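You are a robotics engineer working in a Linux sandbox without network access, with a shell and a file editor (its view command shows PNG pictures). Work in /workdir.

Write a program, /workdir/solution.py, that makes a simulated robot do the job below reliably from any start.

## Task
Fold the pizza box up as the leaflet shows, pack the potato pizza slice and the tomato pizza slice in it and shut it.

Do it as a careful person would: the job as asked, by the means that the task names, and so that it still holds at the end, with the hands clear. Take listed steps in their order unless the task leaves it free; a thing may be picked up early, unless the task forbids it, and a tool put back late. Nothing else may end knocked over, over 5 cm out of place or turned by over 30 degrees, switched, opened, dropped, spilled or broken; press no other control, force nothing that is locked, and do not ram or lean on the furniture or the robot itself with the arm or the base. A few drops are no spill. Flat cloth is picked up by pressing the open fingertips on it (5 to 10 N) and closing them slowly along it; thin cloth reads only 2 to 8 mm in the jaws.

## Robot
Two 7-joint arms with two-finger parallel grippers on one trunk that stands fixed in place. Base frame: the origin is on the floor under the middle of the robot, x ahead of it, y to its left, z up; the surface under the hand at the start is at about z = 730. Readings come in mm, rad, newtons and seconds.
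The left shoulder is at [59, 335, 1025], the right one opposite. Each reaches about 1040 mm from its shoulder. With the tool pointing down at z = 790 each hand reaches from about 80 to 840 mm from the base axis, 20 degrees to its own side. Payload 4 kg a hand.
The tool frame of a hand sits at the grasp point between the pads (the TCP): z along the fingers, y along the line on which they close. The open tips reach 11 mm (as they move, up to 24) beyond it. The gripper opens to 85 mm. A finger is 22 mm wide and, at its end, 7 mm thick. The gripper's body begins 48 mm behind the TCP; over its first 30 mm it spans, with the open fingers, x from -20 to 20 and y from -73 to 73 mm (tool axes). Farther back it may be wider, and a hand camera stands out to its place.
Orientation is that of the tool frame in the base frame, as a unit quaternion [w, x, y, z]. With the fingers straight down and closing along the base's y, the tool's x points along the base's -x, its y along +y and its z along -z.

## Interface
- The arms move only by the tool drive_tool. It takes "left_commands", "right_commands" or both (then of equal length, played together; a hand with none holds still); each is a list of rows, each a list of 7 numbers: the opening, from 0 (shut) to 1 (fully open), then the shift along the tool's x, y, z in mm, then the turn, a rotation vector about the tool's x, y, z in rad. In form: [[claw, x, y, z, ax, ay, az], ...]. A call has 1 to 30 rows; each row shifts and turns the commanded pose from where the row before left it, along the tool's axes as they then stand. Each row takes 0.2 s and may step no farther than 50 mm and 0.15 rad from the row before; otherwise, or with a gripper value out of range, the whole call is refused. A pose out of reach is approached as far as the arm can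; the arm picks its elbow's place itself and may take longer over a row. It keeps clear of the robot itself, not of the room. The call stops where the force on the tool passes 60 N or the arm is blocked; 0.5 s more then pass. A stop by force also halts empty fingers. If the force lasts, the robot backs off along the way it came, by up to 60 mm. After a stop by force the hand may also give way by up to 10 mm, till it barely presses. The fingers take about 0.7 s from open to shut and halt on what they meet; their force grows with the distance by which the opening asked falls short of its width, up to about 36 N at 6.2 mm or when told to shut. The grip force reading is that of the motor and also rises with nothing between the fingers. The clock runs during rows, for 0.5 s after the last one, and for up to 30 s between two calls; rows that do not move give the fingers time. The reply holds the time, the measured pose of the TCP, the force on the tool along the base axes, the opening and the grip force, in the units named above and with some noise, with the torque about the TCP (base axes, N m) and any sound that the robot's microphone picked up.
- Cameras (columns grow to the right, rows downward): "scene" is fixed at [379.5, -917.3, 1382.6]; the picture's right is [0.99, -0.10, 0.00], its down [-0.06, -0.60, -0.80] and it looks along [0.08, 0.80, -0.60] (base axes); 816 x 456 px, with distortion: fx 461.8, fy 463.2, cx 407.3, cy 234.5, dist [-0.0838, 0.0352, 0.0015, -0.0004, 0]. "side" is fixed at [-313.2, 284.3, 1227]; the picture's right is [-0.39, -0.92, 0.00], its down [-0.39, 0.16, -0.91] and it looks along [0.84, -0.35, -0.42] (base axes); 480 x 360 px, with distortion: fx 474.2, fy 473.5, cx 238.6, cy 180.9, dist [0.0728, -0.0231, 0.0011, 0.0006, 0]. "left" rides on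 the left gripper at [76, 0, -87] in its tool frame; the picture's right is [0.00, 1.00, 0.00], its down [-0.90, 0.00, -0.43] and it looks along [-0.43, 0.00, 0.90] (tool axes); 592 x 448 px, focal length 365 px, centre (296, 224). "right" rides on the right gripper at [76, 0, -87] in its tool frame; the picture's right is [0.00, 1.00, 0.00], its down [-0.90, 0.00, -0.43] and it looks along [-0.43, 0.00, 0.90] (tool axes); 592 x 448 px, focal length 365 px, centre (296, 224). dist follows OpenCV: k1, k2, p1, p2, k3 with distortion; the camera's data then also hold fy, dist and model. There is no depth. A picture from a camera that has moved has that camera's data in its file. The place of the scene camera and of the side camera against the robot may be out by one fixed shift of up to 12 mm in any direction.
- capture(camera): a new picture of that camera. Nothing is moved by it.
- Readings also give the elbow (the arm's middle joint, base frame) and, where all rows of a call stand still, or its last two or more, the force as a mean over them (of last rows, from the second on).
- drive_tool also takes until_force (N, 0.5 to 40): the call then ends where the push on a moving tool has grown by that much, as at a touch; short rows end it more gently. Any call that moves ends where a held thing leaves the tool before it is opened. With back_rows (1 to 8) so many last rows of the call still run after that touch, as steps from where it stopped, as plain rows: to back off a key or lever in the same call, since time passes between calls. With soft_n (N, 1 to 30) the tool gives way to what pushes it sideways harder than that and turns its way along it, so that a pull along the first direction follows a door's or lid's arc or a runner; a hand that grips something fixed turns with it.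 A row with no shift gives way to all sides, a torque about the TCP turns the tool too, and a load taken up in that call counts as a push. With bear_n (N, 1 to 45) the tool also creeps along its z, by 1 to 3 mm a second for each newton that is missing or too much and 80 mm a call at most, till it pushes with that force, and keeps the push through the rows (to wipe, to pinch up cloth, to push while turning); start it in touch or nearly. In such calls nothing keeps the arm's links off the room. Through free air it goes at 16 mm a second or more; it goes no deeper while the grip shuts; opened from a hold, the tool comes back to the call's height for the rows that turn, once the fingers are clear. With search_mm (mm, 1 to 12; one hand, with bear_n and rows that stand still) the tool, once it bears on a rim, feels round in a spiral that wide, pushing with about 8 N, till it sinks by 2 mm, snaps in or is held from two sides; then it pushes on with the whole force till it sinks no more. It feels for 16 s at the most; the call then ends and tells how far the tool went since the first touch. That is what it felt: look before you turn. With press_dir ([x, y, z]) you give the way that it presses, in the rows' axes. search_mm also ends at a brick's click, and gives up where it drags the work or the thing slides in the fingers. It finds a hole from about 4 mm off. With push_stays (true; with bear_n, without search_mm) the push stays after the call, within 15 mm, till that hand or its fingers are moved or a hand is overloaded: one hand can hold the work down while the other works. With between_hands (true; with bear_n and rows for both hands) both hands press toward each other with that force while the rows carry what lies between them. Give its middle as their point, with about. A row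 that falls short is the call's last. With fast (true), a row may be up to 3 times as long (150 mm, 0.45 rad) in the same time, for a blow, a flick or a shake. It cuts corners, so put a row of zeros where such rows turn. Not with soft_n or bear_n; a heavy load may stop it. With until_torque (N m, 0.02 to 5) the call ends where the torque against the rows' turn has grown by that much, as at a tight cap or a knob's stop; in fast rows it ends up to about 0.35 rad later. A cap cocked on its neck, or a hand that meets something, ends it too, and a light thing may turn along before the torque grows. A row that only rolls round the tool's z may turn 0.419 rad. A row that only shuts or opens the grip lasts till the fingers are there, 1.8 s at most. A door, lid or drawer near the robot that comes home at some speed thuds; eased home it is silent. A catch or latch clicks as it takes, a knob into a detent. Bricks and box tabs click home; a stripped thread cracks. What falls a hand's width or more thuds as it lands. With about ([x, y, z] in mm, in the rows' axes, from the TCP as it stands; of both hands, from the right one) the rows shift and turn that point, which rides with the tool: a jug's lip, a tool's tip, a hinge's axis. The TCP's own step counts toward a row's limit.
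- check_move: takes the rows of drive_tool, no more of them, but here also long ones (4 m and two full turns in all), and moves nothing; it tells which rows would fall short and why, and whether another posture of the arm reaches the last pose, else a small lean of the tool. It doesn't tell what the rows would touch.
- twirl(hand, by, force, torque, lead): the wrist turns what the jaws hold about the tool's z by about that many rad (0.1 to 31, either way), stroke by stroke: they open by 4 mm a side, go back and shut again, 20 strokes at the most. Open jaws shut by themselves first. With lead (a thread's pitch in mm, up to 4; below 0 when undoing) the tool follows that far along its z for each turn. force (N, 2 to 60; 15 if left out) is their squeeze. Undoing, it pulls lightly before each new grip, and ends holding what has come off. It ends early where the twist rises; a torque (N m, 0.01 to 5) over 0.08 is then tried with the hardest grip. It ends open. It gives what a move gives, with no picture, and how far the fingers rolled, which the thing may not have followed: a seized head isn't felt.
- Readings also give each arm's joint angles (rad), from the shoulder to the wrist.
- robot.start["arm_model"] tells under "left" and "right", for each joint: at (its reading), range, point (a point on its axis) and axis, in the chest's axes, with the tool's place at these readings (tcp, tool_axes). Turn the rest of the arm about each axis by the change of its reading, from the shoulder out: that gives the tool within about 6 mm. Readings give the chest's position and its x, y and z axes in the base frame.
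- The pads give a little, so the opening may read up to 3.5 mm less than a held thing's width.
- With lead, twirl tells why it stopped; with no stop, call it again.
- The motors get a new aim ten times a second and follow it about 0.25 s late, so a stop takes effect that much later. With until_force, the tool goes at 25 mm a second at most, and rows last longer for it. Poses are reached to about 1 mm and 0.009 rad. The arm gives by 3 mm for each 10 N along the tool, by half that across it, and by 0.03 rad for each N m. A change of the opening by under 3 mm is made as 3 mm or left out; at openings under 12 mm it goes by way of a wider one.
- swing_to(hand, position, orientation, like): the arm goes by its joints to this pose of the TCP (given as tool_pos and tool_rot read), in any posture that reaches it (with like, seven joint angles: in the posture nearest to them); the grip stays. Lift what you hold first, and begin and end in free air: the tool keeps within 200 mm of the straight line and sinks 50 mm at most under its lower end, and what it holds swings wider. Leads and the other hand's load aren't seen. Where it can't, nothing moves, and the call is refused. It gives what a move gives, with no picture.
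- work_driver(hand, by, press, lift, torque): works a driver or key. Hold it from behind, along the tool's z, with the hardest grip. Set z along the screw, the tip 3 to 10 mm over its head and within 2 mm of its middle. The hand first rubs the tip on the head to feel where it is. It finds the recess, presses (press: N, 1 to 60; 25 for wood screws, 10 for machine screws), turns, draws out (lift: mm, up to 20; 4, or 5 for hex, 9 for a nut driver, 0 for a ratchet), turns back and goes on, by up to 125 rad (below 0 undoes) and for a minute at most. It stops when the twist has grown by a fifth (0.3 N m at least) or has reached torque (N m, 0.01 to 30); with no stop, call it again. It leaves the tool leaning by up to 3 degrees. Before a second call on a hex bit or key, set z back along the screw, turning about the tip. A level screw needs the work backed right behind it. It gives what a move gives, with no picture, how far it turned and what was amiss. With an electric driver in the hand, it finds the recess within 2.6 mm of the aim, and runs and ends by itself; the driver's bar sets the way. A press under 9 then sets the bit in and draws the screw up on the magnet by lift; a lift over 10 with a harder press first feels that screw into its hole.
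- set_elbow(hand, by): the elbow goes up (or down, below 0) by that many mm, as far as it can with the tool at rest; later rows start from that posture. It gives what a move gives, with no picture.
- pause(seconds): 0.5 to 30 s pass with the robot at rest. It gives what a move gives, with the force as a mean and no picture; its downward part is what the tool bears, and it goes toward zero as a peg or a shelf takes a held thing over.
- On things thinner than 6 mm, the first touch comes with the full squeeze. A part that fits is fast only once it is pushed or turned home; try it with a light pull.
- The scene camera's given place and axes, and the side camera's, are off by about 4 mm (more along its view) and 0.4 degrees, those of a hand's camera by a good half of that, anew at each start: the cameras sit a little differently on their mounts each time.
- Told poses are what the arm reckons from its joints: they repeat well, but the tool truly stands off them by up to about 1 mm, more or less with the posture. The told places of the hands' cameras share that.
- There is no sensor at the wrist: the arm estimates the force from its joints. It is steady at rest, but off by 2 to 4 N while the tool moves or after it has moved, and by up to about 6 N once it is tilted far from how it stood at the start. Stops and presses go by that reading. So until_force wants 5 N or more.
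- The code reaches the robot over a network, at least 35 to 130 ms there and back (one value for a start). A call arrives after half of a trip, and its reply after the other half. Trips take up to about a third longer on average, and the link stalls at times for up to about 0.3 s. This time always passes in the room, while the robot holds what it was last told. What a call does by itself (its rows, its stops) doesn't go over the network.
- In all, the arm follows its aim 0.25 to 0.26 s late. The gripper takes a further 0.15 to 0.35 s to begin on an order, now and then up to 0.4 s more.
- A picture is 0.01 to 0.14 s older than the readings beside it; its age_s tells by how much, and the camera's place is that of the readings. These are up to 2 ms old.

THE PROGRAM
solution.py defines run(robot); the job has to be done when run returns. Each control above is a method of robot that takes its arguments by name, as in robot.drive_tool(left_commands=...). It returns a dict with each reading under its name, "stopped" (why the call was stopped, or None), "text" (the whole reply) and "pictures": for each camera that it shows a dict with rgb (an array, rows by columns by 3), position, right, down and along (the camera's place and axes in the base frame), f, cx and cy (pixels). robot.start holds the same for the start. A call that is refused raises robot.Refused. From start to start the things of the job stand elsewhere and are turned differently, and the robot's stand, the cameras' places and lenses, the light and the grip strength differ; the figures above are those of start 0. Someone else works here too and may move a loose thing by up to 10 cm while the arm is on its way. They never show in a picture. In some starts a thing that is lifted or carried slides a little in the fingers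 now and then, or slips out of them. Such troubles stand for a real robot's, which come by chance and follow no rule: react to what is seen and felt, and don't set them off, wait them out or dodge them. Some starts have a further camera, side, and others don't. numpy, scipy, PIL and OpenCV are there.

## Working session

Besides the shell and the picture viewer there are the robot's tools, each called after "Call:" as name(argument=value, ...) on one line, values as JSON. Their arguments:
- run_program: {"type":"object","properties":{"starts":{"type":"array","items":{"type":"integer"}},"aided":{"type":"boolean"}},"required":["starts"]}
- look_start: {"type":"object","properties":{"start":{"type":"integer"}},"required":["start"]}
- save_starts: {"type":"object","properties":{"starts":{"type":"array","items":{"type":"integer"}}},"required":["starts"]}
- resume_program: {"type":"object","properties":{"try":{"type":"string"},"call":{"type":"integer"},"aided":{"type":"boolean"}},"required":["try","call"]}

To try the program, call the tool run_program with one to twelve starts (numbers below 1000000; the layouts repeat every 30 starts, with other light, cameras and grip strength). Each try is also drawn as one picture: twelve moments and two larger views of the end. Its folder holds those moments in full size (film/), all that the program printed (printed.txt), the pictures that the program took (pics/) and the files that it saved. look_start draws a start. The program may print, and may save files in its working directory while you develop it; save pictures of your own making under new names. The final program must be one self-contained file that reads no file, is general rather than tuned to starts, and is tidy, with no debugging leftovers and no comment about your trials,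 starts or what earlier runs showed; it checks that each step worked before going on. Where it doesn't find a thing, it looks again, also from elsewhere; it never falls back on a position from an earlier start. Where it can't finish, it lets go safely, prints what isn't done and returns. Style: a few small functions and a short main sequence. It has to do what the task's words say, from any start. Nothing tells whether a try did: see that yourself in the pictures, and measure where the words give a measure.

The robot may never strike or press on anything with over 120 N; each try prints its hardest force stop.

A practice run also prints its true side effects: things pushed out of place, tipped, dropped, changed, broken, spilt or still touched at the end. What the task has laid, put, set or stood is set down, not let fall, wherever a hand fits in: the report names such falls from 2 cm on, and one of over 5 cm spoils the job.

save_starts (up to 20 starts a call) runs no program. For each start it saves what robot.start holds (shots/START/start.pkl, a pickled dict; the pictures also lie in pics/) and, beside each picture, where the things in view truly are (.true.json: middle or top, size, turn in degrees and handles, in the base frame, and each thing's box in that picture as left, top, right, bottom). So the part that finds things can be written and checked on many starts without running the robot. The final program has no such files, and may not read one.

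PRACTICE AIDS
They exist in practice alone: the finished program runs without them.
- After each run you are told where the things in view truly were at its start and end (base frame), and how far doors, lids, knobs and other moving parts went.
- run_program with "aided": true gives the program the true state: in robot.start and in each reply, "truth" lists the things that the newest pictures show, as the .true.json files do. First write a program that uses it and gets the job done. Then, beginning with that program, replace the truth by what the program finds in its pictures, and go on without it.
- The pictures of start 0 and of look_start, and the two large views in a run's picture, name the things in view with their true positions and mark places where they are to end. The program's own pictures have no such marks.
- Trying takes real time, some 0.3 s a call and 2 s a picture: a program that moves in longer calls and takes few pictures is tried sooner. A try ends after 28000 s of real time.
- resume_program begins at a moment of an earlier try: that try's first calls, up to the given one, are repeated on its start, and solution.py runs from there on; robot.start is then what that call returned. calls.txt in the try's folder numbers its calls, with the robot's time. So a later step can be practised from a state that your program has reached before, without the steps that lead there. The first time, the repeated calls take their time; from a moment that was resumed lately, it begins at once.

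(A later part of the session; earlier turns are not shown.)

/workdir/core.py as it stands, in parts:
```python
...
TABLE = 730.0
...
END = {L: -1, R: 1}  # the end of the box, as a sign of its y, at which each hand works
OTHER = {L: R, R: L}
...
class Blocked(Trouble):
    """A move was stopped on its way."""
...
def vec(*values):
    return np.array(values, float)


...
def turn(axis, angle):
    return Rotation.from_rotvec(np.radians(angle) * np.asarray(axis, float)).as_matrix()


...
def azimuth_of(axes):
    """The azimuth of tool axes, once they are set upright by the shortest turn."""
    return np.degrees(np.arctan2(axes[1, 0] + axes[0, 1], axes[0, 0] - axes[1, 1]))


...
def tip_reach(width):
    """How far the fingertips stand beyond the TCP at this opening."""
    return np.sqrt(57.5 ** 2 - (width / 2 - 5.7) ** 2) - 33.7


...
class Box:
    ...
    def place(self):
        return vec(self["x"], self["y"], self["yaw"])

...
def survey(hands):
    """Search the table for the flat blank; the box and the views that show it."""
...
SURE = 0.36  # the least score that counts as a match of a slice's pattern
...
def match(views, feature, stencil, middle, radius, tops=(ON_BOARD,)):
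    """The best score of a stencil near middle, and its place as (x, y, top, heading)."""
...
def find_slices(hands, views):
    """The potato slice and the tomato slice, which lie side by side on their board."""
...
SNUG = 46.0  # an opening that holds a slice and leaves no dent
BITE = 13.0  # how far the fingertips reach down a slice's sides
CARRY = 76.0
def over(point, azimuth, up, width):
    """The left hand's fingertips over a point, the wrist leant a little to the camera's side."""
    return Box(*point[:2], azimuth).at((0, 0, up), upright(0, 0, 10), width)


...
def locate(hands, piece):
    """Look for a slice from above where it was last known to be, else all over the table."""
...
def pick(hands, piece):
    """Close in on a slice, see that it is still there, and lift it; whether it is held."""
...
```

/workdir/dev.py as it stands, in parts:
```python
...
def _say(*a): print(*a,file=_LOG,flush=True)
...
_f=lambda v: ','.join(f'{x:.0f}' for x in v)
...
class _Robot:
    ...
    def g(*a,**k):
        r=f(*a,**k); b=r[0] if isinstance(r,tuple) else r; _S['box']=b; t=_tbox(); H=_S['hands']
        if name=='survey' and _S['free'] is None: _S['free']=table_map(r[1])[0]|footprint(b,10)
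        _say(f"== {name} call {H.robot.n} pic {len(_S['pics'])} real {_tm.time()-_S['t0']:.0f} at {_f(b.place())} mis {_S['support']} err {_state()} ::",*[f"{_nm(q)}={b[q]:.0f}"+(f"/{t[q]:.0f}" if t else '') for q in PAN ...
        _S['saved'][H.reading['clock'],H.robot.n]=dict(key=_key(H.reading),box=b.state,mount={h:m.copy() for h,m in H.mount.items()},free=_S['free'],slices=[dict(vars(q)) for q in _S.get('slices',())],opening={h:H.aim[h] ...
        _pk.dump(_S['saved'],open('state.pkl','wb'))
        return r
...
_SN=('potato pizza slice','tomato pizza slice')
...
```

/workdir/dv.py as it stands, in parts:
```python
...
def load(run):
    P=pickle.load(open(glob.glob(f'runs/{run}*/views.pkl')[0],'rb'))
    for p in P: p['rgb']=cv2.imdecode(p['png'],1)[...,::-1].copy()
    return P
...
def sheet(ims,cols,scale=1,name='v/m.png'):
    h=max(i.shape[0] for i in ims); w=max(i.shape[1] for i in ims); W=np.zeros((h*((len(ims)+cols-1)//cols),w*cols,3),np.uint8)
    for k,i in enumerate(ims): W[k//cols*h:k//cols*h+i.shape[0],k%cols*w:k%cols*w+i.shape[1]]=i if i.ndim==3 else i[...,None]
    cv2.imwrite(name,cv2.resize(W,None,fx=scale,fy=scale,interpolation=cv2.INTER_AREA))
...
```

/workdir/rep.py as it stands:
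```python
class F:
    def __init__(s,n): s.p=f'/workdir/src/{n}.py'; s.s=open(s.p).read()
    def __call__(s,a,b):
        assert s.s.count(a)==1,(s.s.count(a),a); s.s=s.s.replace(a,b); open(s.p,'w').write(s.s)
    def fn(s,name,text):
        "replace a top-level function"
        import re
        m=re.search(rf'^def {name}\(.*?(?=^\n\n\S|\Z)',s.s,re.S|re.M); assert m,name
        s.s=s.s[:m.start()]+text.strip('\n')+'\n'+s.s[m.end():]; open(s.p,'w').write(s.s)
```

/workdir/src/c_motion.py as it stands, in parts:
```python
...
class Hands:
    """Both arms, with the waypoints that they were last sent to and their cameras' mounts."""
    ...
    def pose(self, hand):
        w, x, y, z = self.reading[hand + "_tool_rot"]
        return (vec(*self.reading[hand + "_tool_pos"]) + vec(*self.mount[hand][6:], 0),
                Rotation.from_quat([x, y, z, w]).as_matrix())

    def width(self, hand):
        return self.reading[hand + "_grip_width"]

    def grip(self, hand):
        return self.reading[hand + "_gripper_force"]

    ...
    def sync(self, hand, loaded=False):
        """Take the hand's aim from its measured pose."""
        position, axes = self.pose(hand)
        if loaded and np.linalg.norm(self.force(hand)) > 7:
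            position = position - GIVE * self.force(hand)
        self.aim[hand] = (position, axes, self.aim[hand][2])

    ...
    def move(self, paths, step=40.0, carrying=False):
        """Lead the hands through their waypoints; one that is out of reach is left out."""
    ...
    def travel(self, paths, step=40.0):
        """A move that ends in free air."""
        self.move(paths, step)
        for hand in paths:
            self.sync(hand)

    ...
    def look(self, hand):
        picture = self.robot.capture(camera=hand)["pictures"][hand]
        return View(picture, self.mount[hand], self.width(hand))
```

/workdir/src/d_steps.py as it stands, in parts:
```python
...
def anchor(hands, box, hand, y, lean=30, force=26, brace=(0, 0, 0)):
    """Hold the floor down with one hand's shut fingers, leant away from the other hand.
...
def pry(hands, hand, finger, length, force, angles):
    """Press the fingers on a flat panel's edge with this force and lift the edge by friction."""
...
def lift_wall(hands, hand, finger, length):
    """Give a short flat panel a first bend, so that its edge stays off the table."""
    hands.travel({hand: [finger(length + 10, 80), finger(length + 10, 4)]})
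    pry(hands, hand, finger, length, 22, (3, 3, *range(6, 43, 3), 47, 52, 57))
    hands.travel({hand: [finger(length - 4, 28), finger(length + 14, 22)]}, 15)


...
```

```bash
cd /workdir && for s in 64 66; do echo "#### $s"; awk '/fold_flap/{f=1} /lower_lid/{f=0} f' runs/064_start$s/log.txt | tail -n +8 | cut -c1-170 ; done; ls runs/064_start66; ls runs/064_start66/film
```

```text
#### 64
[552] fold_flap:14 R(0,230,247) w39.9 | 0,2,-1
[555] go_to_vie:10 L(2,-112,197) e(2,-2,-3) F(-1,1,1) R(-1,199,369) | 0,-0,-1
== inspect call 248 pic 46 real 1090 at 439,-212,178 mis 0.003 err 1,-2,-1 :: front=90/89 top=85/89 inner=95/91 back=26/27 lid=16/15 flap=59/59 s+=89/89 w+=86/86 e++=86/8
[560] from_near:1 L(101,-408,188) w68.5 | 1,-2,-1
== find pic 47 call 250 0.79 pot at 356,200,34,24 err 1,-2,-2,-1
[566] pick:3 L(100,-408,60) w68.5 | 1,-2,-1
== find pic 48 call 252 0.59 pot at 356,200,34,24 err 1,-2,-2,-1
[570] pick:8 L(100,-407,22) w68.5 | 1,-2,-1
[572] pick:10 L(100,-407,22) w53.1 g0.0 | 1,-2,-1
[574] pick:10 L(100,-408,22) w49.6 g1.1 | 1,-2,-1
   ! stopped in row 5 (left hand): the held thing left the tool
   ! stopped in row 1 (left hand): the held thing left the tool
[577] pick:10 L(101,-407,22) w46.8 g2.2 | 1,-2,-1
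[579] pick:11 L(100,-408,75) w46.8 g1.3 | 1,-2,-1
[583] carry:4 L(34,3,74) w46.8 g1.3 | 1,-2,-1
== watch same
[584] set_down:3 L(35,4,77) w46.8 g1.1 | 1,-2,-1
[586] set_down:7 L(35,2,29) w46.8 g1.4 | 1,-2,-1
[587] set_down:7 L(35,3,16) w46.8 g1.7 | 1,-2,-1
[588] set_down:7 L(35,2,12) w46.8 g2.3 | 1,-2,-1
[591] set_down:9 L(35,3,129) w56.7 g0.0 | 1,-2,-1
[592] go_to_vie:10 L(0,-110,201) R(0,200,370) | 1,-2,-1
== inspect call 269 pic 51 real 1162 at 439,-211,177 mis 0.003 err 1,-1,-0 :: front=91/89 top=85/89 inner=95/91 back=26/27 lid=16/15 flap=59/59 s+=90/89 w+=86/86 e++=86/8
[594] from_near:1 L(35,4,188) e(-0,1,-2) F(1,3,1) w68.5 | 1,-1,-0
== find pic 52 call 271 0.61 pot at 404,-213,22,87 err -0,-1,-5,0
[601] from_near:1 L(64,-327,191) w68.5 | 1,-1,-0
== find pic 53 call 273 0.60 tom at 390,120,34,21 err 0,1,-2,1
[609] pick:3 L(63,-329,60) w68.5 | 1,-1,-0
== find pic 54 call 275 0.61 tom at 390,120,34,21 err 0,1,-2,1
[613] pick:8 L(64,-328,22) w68.5 | 1,-1,-0
[615] pick:10 L(64,-329,21) w53.5 g0.3 | 1,-1,-0
[616] pick:10 L(64,-328,22) w50.0 g0.6 | 1,-1,-0
   ! stopped in row 5 (left hand): the held thing left the tool
[619] pick:10 L(64,-328,21) w46.8 g0.2 | 1,-1,-0
[620] pick:11 L(63,-329,76) w46.8 g0.8 | 1,-1,-0
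[624] carry:4 L(-34,3,76) w46.8 g1.1 | 1,-1,-0
== watch same
[625] set_down:3 L(-34,3,76) w46.8 g0.5 | 1,-1,-0
[627] set_down:9 L(-35,3,130) w56.7 g0.1 | 1,-1,-0
[629] go_to_vie:10 L(-0,-111,200) R(-1,200,370) | 1,-1,-0
== inspect call 288 pic 57 real 1231 at 439,-212,177 mis 0.003 err 1,-2,-0 :: front=90/89 top=85/89 inner=95/91 back=26/27 lid=16/15 flap=59/59 s+=89/89 w+=86/86 e++=86/8
[630] from_near:1 L(-36,2,189) w68.0 | 1,-2,-0
== find pic 58 call 290 0.67 tom at 472,-218,22,90 err -1,0,-5,2
#### 66
[502] fold_flap:14 R(1,230,247) w40.1 g0.1 | -0,0,0
[505] go_to_vie:10 L(0,-110,199) R(-1,201,370) | -0,0,0
== inspect call 219 pic 40 real 1050 at 413,-219,174 mis 0.003 err 0,-1,0 :: front=90/89 top=85/89 inner=95/90 back=27/28 lid=15/14 flap=59/59 s+=89/89 w+=87/87 e++=86/89
[511] from_near:1 L(95,-369,189) w68.7 | 0,-1,0
== find pic 41 call 221 0.79 pot at 358,158,34,138 err -1,-1,-2,1
[517] pick:3 L(95,-368,60) w68.7 | 0,-1,0
== find pic 42 call 223 0.68 pot at 356,158,34,138 err 0,0,-2,1
[522] pick:8 L(96,-369,22) w68.7 | 0,-1,0
[524] pick:10 L(97,-369,22) w53.7 g0.0 | 0,-1,0
[525] pick:10 L(97,-369,23) w50.0 g0.7 | 0,-1,0
[527] pick:10 L(97,-369,22) w45.2 g3.2 | 0,-1,0
[529] pick:11 L(97,-369,77) w44.9 g3.5 | 0,-1,0
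[533] carry:4 L(35,4,75) w44.9 g3.1 | 0,-1,0
== watch same
[534] set_down:3 L(35,3,77) w44.9 g3.4 | 0,-1,0
[536] set_down:7 L(35,2,29) w44.9 g3.1 | 0,-1,0
[537] set_down:7 L(35,2,16) w44.9 g3.4 | 0,-1,0
[538] set_down:7 L(35,2,13) w45.2 g4.3 | 0,-1,0
[540] set_down:9 L(35,2,129) w56.8 g0.0 | 0,-1,0
[542] go_to_vie:10 L(-0,-110,200) R(0,199,370) | 0,-1,0
== inspect call 238 pic 45 real 1120 at 413,-218,174 mis 0.003 err 0,-0,0 :: front=91/89 top=85/89 inner=95/90 back=27/28 lid=15/14 flap=59/59 s+=89/89 w+=87/87 e++=86/89
[544] from_near:1 L(36,3,189) w68.0 | 0,-0,0
== find pic 46 call 240 0.62 pot at 378,-218,22,264 err 2,0,-5,0
[554] from_near:1 L(40,-438,188) e(2,-1,-2) F(-1,1,0) w68.0 | 0,-0,0
== find pic 47 call 242 0.81 tom at 422,220,34,312 err -2,-1,-2,0
[562] pick:3 L(38,-436,59) w68.0 | 0,-0,0
== find pic 48 call 244 0.79 tom at 422,220,34,312 err -2,-1,-2,0
[565] pick:8 L(38,-437,22) w68.0 | 0,-0,0
[567] pick:10 L(37,-437,22) w53.0 g0.0 | 0,-0,0
[569] pick:10 L(38,-438,23) w49.6 g1.1 | 0,-0,0
   ! stopped in row 5 (left hand): the held thing left the tool
[572] pick:10 L(38,-437,21) w45.2 g1.3 | 0,-0,0
[574] pick:11 L(38,-437,76) w45.2 g0.5 | 0,-0,0
[579] go_to_vie:10 L(-1,-110,200) w19.0 R(0,200,370) | 0,-0,0
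== inspect call 253 pic 50 real 1189 at 413,-219,174 mis 0.005 err 0,-1,0 :: front=90/89 top=85/89 inner=95/90 back=27/28 lid=15/14 flap=59/59 s+=89/89 w+=87/87 e++=86/89
[583] from_near:1 L(40,-437,191) e(2,0,1) F(0,0,-1) w68.0 | 0,-1,0
== find pic 51 call 255 0.26 tom at 422,220,34,312 err -279,-93,-47,60 TILT 26
[591] sweeps:5 L(41,-438,307) R(-0,200,370) | 0,-1,0
[611] sweeps:14 L(-14,-392,326) R(-71,124,326) | 0,-1,0
[614] sweeps:14 L(-15,-392,326) R(-70,124,326) | 0,-1,0
[618] sweeps:14 L(-15,-393,326) R(-71,125,326) | 0,-1,0
[621] sweeps:14 L(-15,-393,326) R(-70,124,326) | 0,-1,0
== find pic 59 call 270 0.27 tom at 422,220,34,312 err -279,-93,-47,60 TILT 26
[629] sweeps:5 L(-15,-393,325) R(-70,124,326) | 0,-1,0
[656] sweeps:14 L(-21,-332,326) R(-64,65,326) | 0,-1,0
[660] sweeps:14 L(-21,-332,326) R(-65,65,326) | 0,-1,0
[663] sweeps:14 L(-21,-333,326) R(-64,65,326) | 0,-1,0
[666] sweeps:14 L(-21,-333,326) R(-64,65,326) | 0,-1,0
== find pic 67 call 285 0.27 tom at 422,220,34,312 err -279,-93,-47,60 TILT 26
[674] sweeps:5 L(-22,-333,326) R(-64,65,326) | 0,-1,0
[703] sweeps:14 L(-9,-443,326) R(-76,174,326) | 0,-1,0
[706] sweeps:14 L(-10,-442,326) R(-76,175,326) | 0,-1,0
[709] sweeps:14 L(-9,-443,326) R(-76,173,326) | 0,-1,0
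[713] sweeps:14 L(-9,-442,325) R(-76,174,326) | 0,-1,0
== find pic 75 call 300 0.28 tom at 422,220,34,312 err -279,-93,-47,60 TILT 26
[721] back_off:8 L(-10,-442,386) | 0,-1,0
[723] back_off:8 R(-77,175,387) | 0,-1,0
END s-=89 s+=89 e--=90 e+-=90 e-+=90 e++=89 front=89 top=89 inner=90 back=27 lid=14 w-=87 w+=87 flap=59
calls.txt
film
film.png
log.txt
pics
printed.txt
solution.py
state.pkl
views.pkl
00_0s.png
01_34s.png
02_61s.png
03_97s.png
04_125s.png
05_162s.png
06_210s.png
07_265s.png
08_332s.png
09_471s.png
10_591s.png
11_723s.png
```

```bash
cd /workdir && python3 - <<'P'
import glob,re
for d in sorted(glob.glob('runs/0[56]*')):
    try: L=open(d+'/log.txt').read().split('\n')
    except: continue
    out=''
    for l in L:
        m=re.match(r'\[\d+\] (pick|carry|set_down):(\d+) .* w(\S+) g(\S+)',l)
        if l.startswith('== find') and out and not out.endswith('\n'): print(d[5:],out); out=''
        if m and float(m.group(3))<55: out+=f" {m.group(1)[0]}{m.group(3)}/{m.group(4)}"
        elif 'left the tool' in l and out: out+=' !h'
    if out: print(d[5:],out)
P
```

```text
052_start11  p52.5/0.3 !h p49.1/1.4 !h !h p46.0/1.6 !h !h !h p43.3/1.7 p42.8/1.9 c42.8/1.8 s42.8/1.7 s42.8/2.0 s42.8/2.4
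052_start11  p52.5/0.0 !h p49.1/0.8 p44.7/3.3 p44.7/3.5 c44.7/3.5 s44.7/3.3 s44.7/3.5 s44.7/3.4
052_start2  p52.1/0.8 !h p49.1/0.9 !h p45.9/2.3 p45.9/1.4 c45.9/1.0 s45.9/1.7 s45.9/2.0 !h s46.4/2.6
052_start2  p52.4/0.5 p48.1/1.1 p46.4/2.2 p46.4/2.8 c46.4/2.7 s46.4/2.5 s46.4/2.1 s46.4/2.1
055_start11  p53.1/0.3 p49.6/0.9 p45.6/2.8 p45.1/2.8 c45.1/3.5 s45.1/3.8 s45.1/3.8 s45.1/3.0 s45.1/3.0
055_start11  p53.1/0.1 p48.7/1.3 !h p46.8/1.6 p46.8/1.0 c46.8/1.3 s46.8/1.4 s46.8/1.9 s46.8/1.7 s46.8/1.2
056_start44  p53.5/0.2 p50.2/1.3 p46.5/2.7 p46.5/3.3 c46.5/2.8 s46.5/3.2 s46.5/2.6 s46.5/2.6 s46.5/2.8
056_start44  p53.1/0.0 p49.5/0.9 p45.9/3.2 p45.9/2.8 c45.9/1.8 s45.9/2.4 s45.9/2.4 s45.9/2.8 s45.9/2.3
056_start55  p52.6/0.1 p49.9/0.8 p46.8/1.7 p46.8/2.1 c46.8/1.8 s46.8/2.2 s46.8/1.7 s46.8/1.3 !h s46.8/2.0
056_start55  p52.6/0.1 p46.8/2.1 p46.8/2.0 p46.8/2.2 c46.8/2.3 s46.8/2.0 s46.8/1.8 s46.8/1.0 s46.8/1.6
064_start60  p53.6/0.4 p50.0/0.9 p46.8/2.3 p46.8/1.7 c46.8/2.1 s46.8/1.9 s46.8/1.9 s46.8/1.8 s46.8/2.5
064_start60  p53.3/0.0 p49.7/0.7 p46.8/2.2 p46.8/1.5 c46.4/2.2 s46.4/1.9 s46.4/2.2 s46.4/2.0 s46.8/3.3
064_start61  p53.2/0.1 p49.6/1.1 p46.5/2.5 p46.5/2.1 c46.5/2.3 s46.5/2.5 s46.5/2.1 s46.5/2.0 s46.5/2.2
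064_start61  p52.9/0.1 !h p50.4/0.8 p45.9/2.7 p45.9/2.3 c45.9/2.1 s45.9/2.4 s45.9/2.6 s45.9/2.7 s45.9/2.5
064_start63  p53.2/0.0 p49.5/0.8 p46.0/2.7 p46.0/2.6 c46.0/2.4 s46.0/2.0 s46.0/2.0 s46.0/2.2 s46.0/2.9
064_start63  p53.2/0.1 p49.5/0.1 p46.0/2.4 p46.0/2.2 c46.0/2.3 s46.0/2.5 s46.0/2.4 s46.0/2.2 s46.0/2.9
064_start64  p53.1/0.0 p49.6/1.1 !h !h p46.8/2.2 p46.8/1.3 c46.8/1.3 s46.8/1.1 s46.8/1.4 s46.8/1.7 s46.8/2.3
064_start64  p53.5/0.3 p50.0/0.6 !h p46.8/0.2 p46.8/0.8 c46.8/1.1 s46.8/0.5
064_start66  p53.7/0.0 p50.0/0.7 p45.2/3.2 p44.9/3.5 c44.9/3.1 s44.9/3.4 s44.9/3.1 s44.9/3.4 s45.2/4.3
064_start66  p53.0/0.0 p49.6/1.1 !h p45.2/1.3 p45.2/0.5
064_start67  p52.9/0.4 p48.7/1.1 p45.9/2.2 p45.9/2.8 c45.9/2.8 s45.9/2.6 s45.9/2.2 s45.9/2.5 s45.9/2.8
064_start67  p52.9/0.0 !h p50.4/1.2 p44.8/4.2 p44.8/3.2 c44.8/3.2 s44.8/3.3 s44.8/3.2 s44.8/3.0 s44.8/3.3
064_start68  p53.2/0.0 p49.7/0.3 p45.8/2.3 p45.8/2.8 c45.8/2.2 s45.8/2.3 s45.8/1.9 s45.8/2.0 s46.5/2.5
064_start68  p52.8/0.2 p49.7/1.4 p46.5/2.8 p45.8/1.9 c45.8/2.2 s45.8/1.9 s45.8/1.4 s45.8/2.1 s46.5/2.7
064_start70  p53.1/0.2 p49.7/0.7 !h p43.9/2.5 p43.9/2.1 c43.9/2.1 s43.9/1.9 s43.9/2.3 s43.9/2.2 s43.9/1.9
064_start70  p53.6/0.1 p49.9/0.8 p45.5/2.9 p45.3/2.9 c45.3/2.8 s45.3/1.9 s45.3/3.4 s45.3/3.1 s45.3/3.2
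064_start72  p53.5/0.5 p50.0/1.3 p46.5/2.3 p46.0/2.0 c46.0/2.5 s46.0/2.0 s46.0/2.5 s46.0/2.1 s46.0/2.3
064_start72  p53.2/0.0 p49.5/0.5 p46.8/2.5 p46.8/2.1 c46.8/2.6 s46.8/2.1 s46.8/2.2 s46.8/1.8 s46.8/2.3
064_start73  p53.6/0.2 p49.9/1.1 p46.4/2.8 p46.4/2.3 c46.4/2.5 s46.4/2.7 s46.4/3.0 s46.4/2.8 s46.4/2.7
064_start73  p53.1/0.4 p49.9/1.3 p46.7/2.5 p46.7/2.0 c46.7/1.6 s46.7/1.9 s46.7/2.1 s46.7/2.5 !h s46.7/2.2
064_start74  p53.5/0.1 p49.9/1.2 p45.6/2.6 p45.6/2.8 c45.6/3.0 s45.6/2.7 s45.6/2.5 s45.6/2.9 s45.6/2.7
064_start74  p53.5/0.0 p49.9/0.9 p46.1/2.8 p45.6/3.0 c45.6/2.6 s45.6/3.0 s45.6/2.3 s45.6/2.6 s45.6/2.1
```

```bash
cd /workdir && python3 - <<'P'
import pickle
from dv import *
P=load('064_start64')
for i in (47,48,49,52,54,55): print(i,P[i]['by'],P[i]['hand'],P[i]['width'])
print({k:v for k,v in P[48]['truth']['potato pizza slice'].items()})
print({k:v for k,v in P[54]['truth']['tomato pizza slice'].items()})
P=load('064_start66')
print({k:v for k,v in P[42]['truth']['potato pizza slice'].items()})
print({k:v for k,v in P[48]['truth']['tomato pizza slice'].items()})
sheet([P[i]['rgb'][...,::-1] for i in (42,48,49,50)],2,1)
P
```

```text
47 pick left 68.5
48 watch right 0.0
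49 inspect left 0.0
52 from_near left 68.5
54 watch right 0.0
55 inspect left 0.0
{'name': 'potato pizza slice', 'centre': [404.0, -214.0, 807.0], 'size': [52.0, 130.0, 24.0], 'yaw': -2.0, 'tilt': 1, 'foot_top_z': [794.0, 819.0]}
{'name': 'tomato pizza slice', 'centre': [473.0, -216.0, 809.0], 'size': [52.0, 130.0, 24.0], 'yaw': -3.0, 'tilt': 0, 'foot_top_z': [797.0, 821.0]}
{'name': 'potato pizza slice', 'centre': [378.0, -218.0, 807.0], 'size': [52.0, 130.0, 24.0], 'yaw': 174.0, 'tilt': 0, 'foot_top_z': [795.0, 819.0]}
{'name': 'tomato pizza slice', 'centre': [426.0, -111.0, 931.0], 'size': [52.0, 130.0, 24.0], 'yaw': 173.0, 'tilt': 10, 'foot_top_z': [908.0, 954.0]}
```

View /workdir/v/m.png

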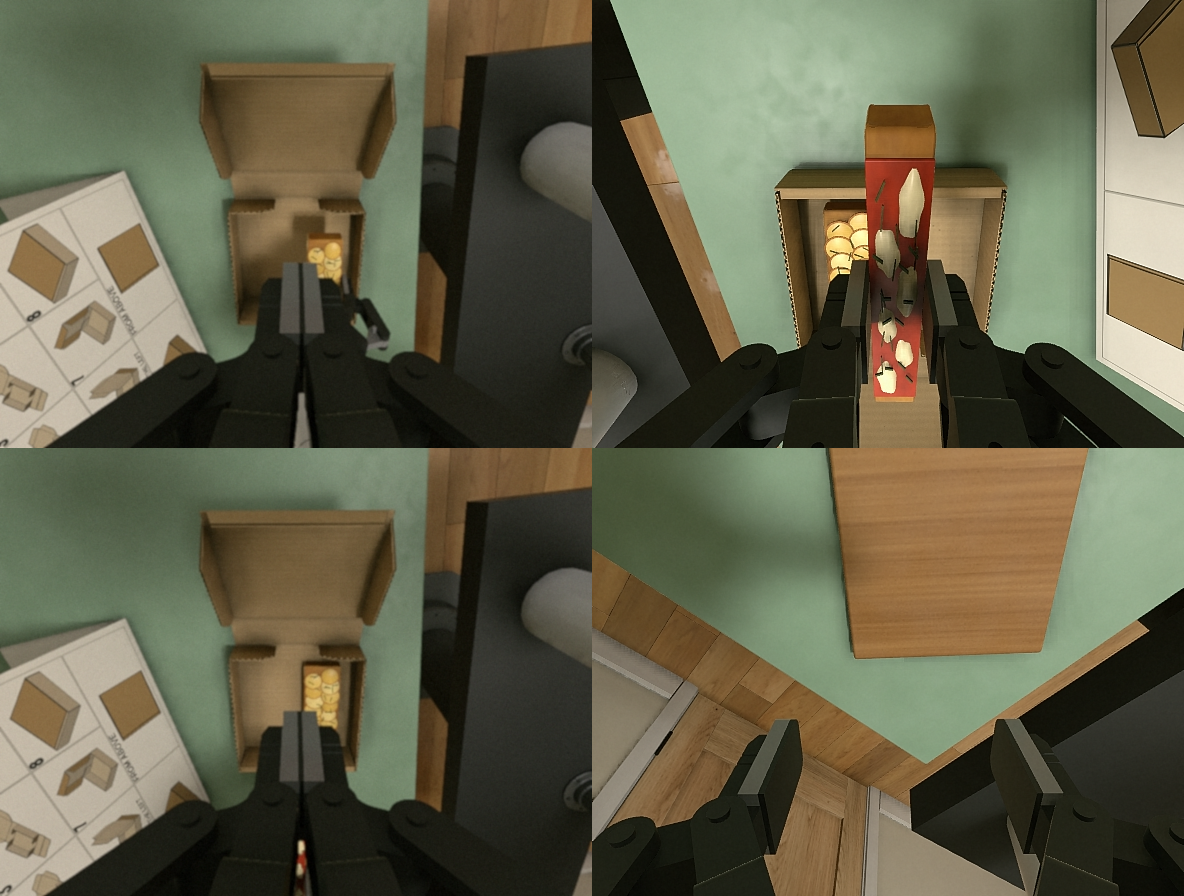

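```bash
cd /workdir && awk '/fold_flap/{f=1} /lower_lid/{f=0} f' runs/064_start68/log.txt | tail -n +28 | cut -c1-140 | head -20; grep -l -i "slip\|slid " runs/*/printed.txt | head; grep -n "brace\|def anchor" runs/056_start44/solution.py | head; grep -n "anchor(hands, box, OTHER\[hand\], -25" runs/0[56]*/solution.py | awk -F: '{print $3}' | uniq -c; cat x1.py x4.py | head -40
```

```text
== inspect call 228 pic 45 real 1086 at 441,-170,177 mis 0.003 err 1,-1,-0 :: front=91/89 top=85/86 inner=95/94 back=28/27 lid=14/14 flap=59
[504] from_near:1 L(35,3,188) w64.8 | 1,-1,-0
== find pic 46 call 230 0.60 pot at 405,-172,28,267 err -2,-0,1,0
[512] from_near:1 L(-67,-377,190) w68.2 | 1,-1,-0
== find pic 47 call 232 0.54 tom at 526,204,34,69 err 2,1,-2,1
[520] pick:3 L(-68,-378,60) w68.2 | 1,-1,-0
== find pic 48 call 234 0.45 tom at 500,216,34,69 err 0,-1,-2,2
[525] go_to_vie:10 L(-1,-111,200) R(0,200,370) | 1,-1,-0
== inspect call 237 pic 50 real 1138 at 441,-170,177 mis 0.003 err 1,-1,-0 :: front=91/89 top=85/86 inner=95/94 back=28/27 lid=14/14 flap=59
[528] from_near:1 L(-41,-389,191) w67.9 | 1,-1,-0
== find pic 51 call 239 0.50 tom at 500,218,34,66 err 2,-0,-2,-1
[535] pick:3 L(-42,-389,60) w67.9 | 1,-1,-0
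== find pic 52 call 241 0.66 tom at 500,216,34,69 err 0,-1,-2,2
[539] pick:8 L(-41,-389,20) w67.9 | 1,-1,-0
[540] pick:10 L(-42,-389,20) w52.8 g0.2 | 1,-1,-0
[543] pick:10 L(-42,-389,21) w49.7 g1.4 | 1,-1,-0
[544] pick:10 L(-42,-389,21) w46.5 g2.8 | 1,-1,-0
[546] pick:11 L(-41,-389,75) w45.8 g1.9 | 1,-1,-0
[550] carry:4 L(-37,2,75) e(-2,-1,-1) F(-2,-0,0) w45.8 g2.2 | 1,-1,-0
== watch same
646:def anchor(hands, box, hand, y, lean=30, force=26, brace=(0, 0, 0)):
649:    brace is a shift that sets the arm against the push that is to come.
656:    hands.press(hand, force, box.frame()[1] @ brace)
     27     anchor(hands, box, OTHER[hand], -25 * END[hand], 35, 32, 3.5 * sx * X)
     16     anchor(hands, box, OTHER[hand], -25 * END[hand], 35, 40, 7 * sx * X)
def resume(H,box,free,slices):
    for piece, side in zip(slices, (1, -1)):
        box = pack(H, box, piece, side)
    shut(H,box)
def resume(H,box,free,slices):
    sx=1; hand=L
    def st(tag):
        t=_tbox(); c,B=t.frame(); p,A=H.pose(hand); A=B.T@A; q=B.T@(p-c)+A[:,2]*tip_reach(0)
        _say(f"  {tag:14s} tip {q[0]-11-136.5:.1f},{q[2]:.1f} tilt {np.degrees(np.arcsin(A[0,2])):.1f} {np.degrees(np.arcsin(A[1,2])):.1f} yaw {np.degrees(np.arcsin(A[1,0])):.1f} F({_f(B.T@H.force(hand))}) RF({_f(B.T@H.force(R))}) box {(box0.frame()[1].T@(c-box0.frame()[0]))[0]:.1f} s={t['side',sx]:.1f}", H.reading['clock'], H.reading['left_elbow'])
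    box0=_tbox()
    def mv(path,step): _move(H,{hand:path},step)
    anchor(H, box, R, 25, 35, 32, 3.5*X)
    H.travel({hand:[box.at((140,-25,150),upright(180))]})
    off=box.place()-box0.place()
    ANG=(3, 3, *range(6, 34, 3), 38, 44, 50, 54)
    def trial(name,cuts,force=17):
        if _tbox()['side',sx]>5: return
        b=box.moved(*(_tbox().place()+off)); finger=edge_finger(b,(86.5,25),X,180); length=50
        _say('##',name,cuts)
        H.travel({hand:[finger(60,80),finger(60,4)]})
        outward = finger(1, 0)[0] - finger(0, 0)[0]
        idle = H.force(hand); preload = 0.6 * force
        mv([finger(length + 8, -1.5)] * 3 + [finger(length - preload, -1.5)], 4.5); st('pressed')
        mv([finger(length - preload, 2.5)], 2.5); st('2.5')
        preload += np.clip(GIVE * (force - (H.force(hand) - idle) @ outward), -2, 0.25 * force); _say('preload',preload,idle)
        path=[finger(*((length - preload * min(1, 1.5 - angle / 60)) * cs(angle) + (0, 1))) for angle in ANG]
        for a,c in zip([0]+cuts,cuts+[len(path)]):
            mv(path[a:c],12); st(f'to {ANG[c-1]}')
        H.travel({hand: [finger(length - 4, 28), finger(length + 14, 22)]}, 15); st('end')
    trial('real',[])
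    trial('cut',[9])
    trial('cut',[5])
    trial('cut',[2,3,4,5,6,7,8,9,10,11,12])
```

```bash
cd /workdir && python3 - <<'P'
from rep import F
d=F('d_steps')
d('''def lift_wall(hands, hand, finger, length):''','''def lift_wall(hands, hand, finger, length):''')
d('''    pry(hands, hand, finger, length, 22, (3, 3,''','''    pry(hands, hand, finger, length, {L: 22, R: 17}[hand], (3, 3,''')
d('''    anchor(hands, box, OTHER[hand], -25 * END[hand], 35, 40, 7 * sx * X)
''','''    force, brace = (40, 7) if hand == L else (31, 3.5)
    anchor(hands, box, OTHER[hand], -25 * END[hand], 35, force, brace * sx * X)
''')
c=F('c_motion')
c('''        self.sync(hand, loaded=True)
        self.pressing.add(hand)
''','''        self.sync(hand, loaded=True)
        if "limit" in (self.reading["stopped"] or ""):
            raise Blocked(self.reading["stopped"])
        self.pressing.add(hand)
''')
e=F('e_slices')
e.fn('holding','''
def holding(hands, piece):
    """Whether the fingers feel the slice or, its grip being light, their camera shows it there."""
    position, axes = hands.pose(L)
    tip = position + tip_reach(SNUG) * axes[:, 2]
    tops = tip[2] - TABLE + BITE + vec(-6, -3, 0, 3)
    return (hands.grip(L) > 1.2
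            or match([hands.look(L)], detail, piece.pattern, tip[:2], 90, tops)[0] > SURE)
''')
e('''    return holding(hands)
''','''    return holding(hands, piece)
''')
e.fn('set_down','''
def set_down(hands, piece):
    """Lower the held slice to its place, let go of it and lift the hand."""
    top, at = piece.place[2], partial(over, piece.place, piece.place[3])
    hands.travel({L: [at(max(CARRY, top + 10), SNUG)]}, 25)
    for up in (top + 5, top - BITE + 5, top - BITE):
        if holding(hands, piece):
            with suppress(Blocked):
                hands.move({L: [at(up, SNUG)]}, 8, carrying=True)
    position, axes, _ = hands.aim[L]
    hands.travel({L: [(position, axes, 57)] * 3 + [at(CARRY, 57), at(130, 57)]}, 20)
''')
e('''        if holding(hands):
            set_down(hands, piece.place)
''','''        if holding(hands, piece):
            set_down(hands, piece)
''')
P
cat > x6.py <<'P'
def _hs(H,piece,tag):
    position, axes = H.pose(L); tip = position + tip_reach(SNUG) * axes[:, 2]
    s,pl=match([H.look(L)], detail, piece.pattern, tip[:2], 90, tip[2] - TABLE + BITE + vec(-6, -3, 0, 3))
    t=_T.get(_SN[_S['slices'].index(piece)]); d=(vec(*t['centre'])-tip)@turn(Z,azimuth_of(axes))
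    _say(f"## {tag} pic {len(_S['pics'])-1} score {s:.2f} dz {pl[2]-(tip[2]-TABLE+BITE):.0f} g {H.grip(L):.1f} w {H.width(L):.1f} rel {_f(d)} tilt {t['tilt']}")
def _run(robot):
    H=Hands(robot); box,views=survey(H); slices=find_slices(H,views)
    for k in range(2):
      for piece in slices:
        locate(H,piece)
        ok=pick(H,piece)
        if H.width(L)>60: _say('## moved'); continue
        _hs(H,piece,f'lifted {ok}')
        if not ok: continue
        home=piece.place.copy(); q=home[:2]+(box.place()[:2]-home[:2])*0.6
        H.travel({L:[over(q,home[3],CARRY,SNUG)]},25); _hs(H,piece,'away')
        H.travel({L:[over(home,home[3],CARRY,SNUG)]},25); _hs(H,piece,'back')
        if holding(H,piece): set_down(H,piece)
        if k==1:
            H.travel({L:[over(home,home[3],CARRY,SNUG)]},25); _hs(H,piece,'empty')
P
./build x6.py
```

```text
1285 core.py
```

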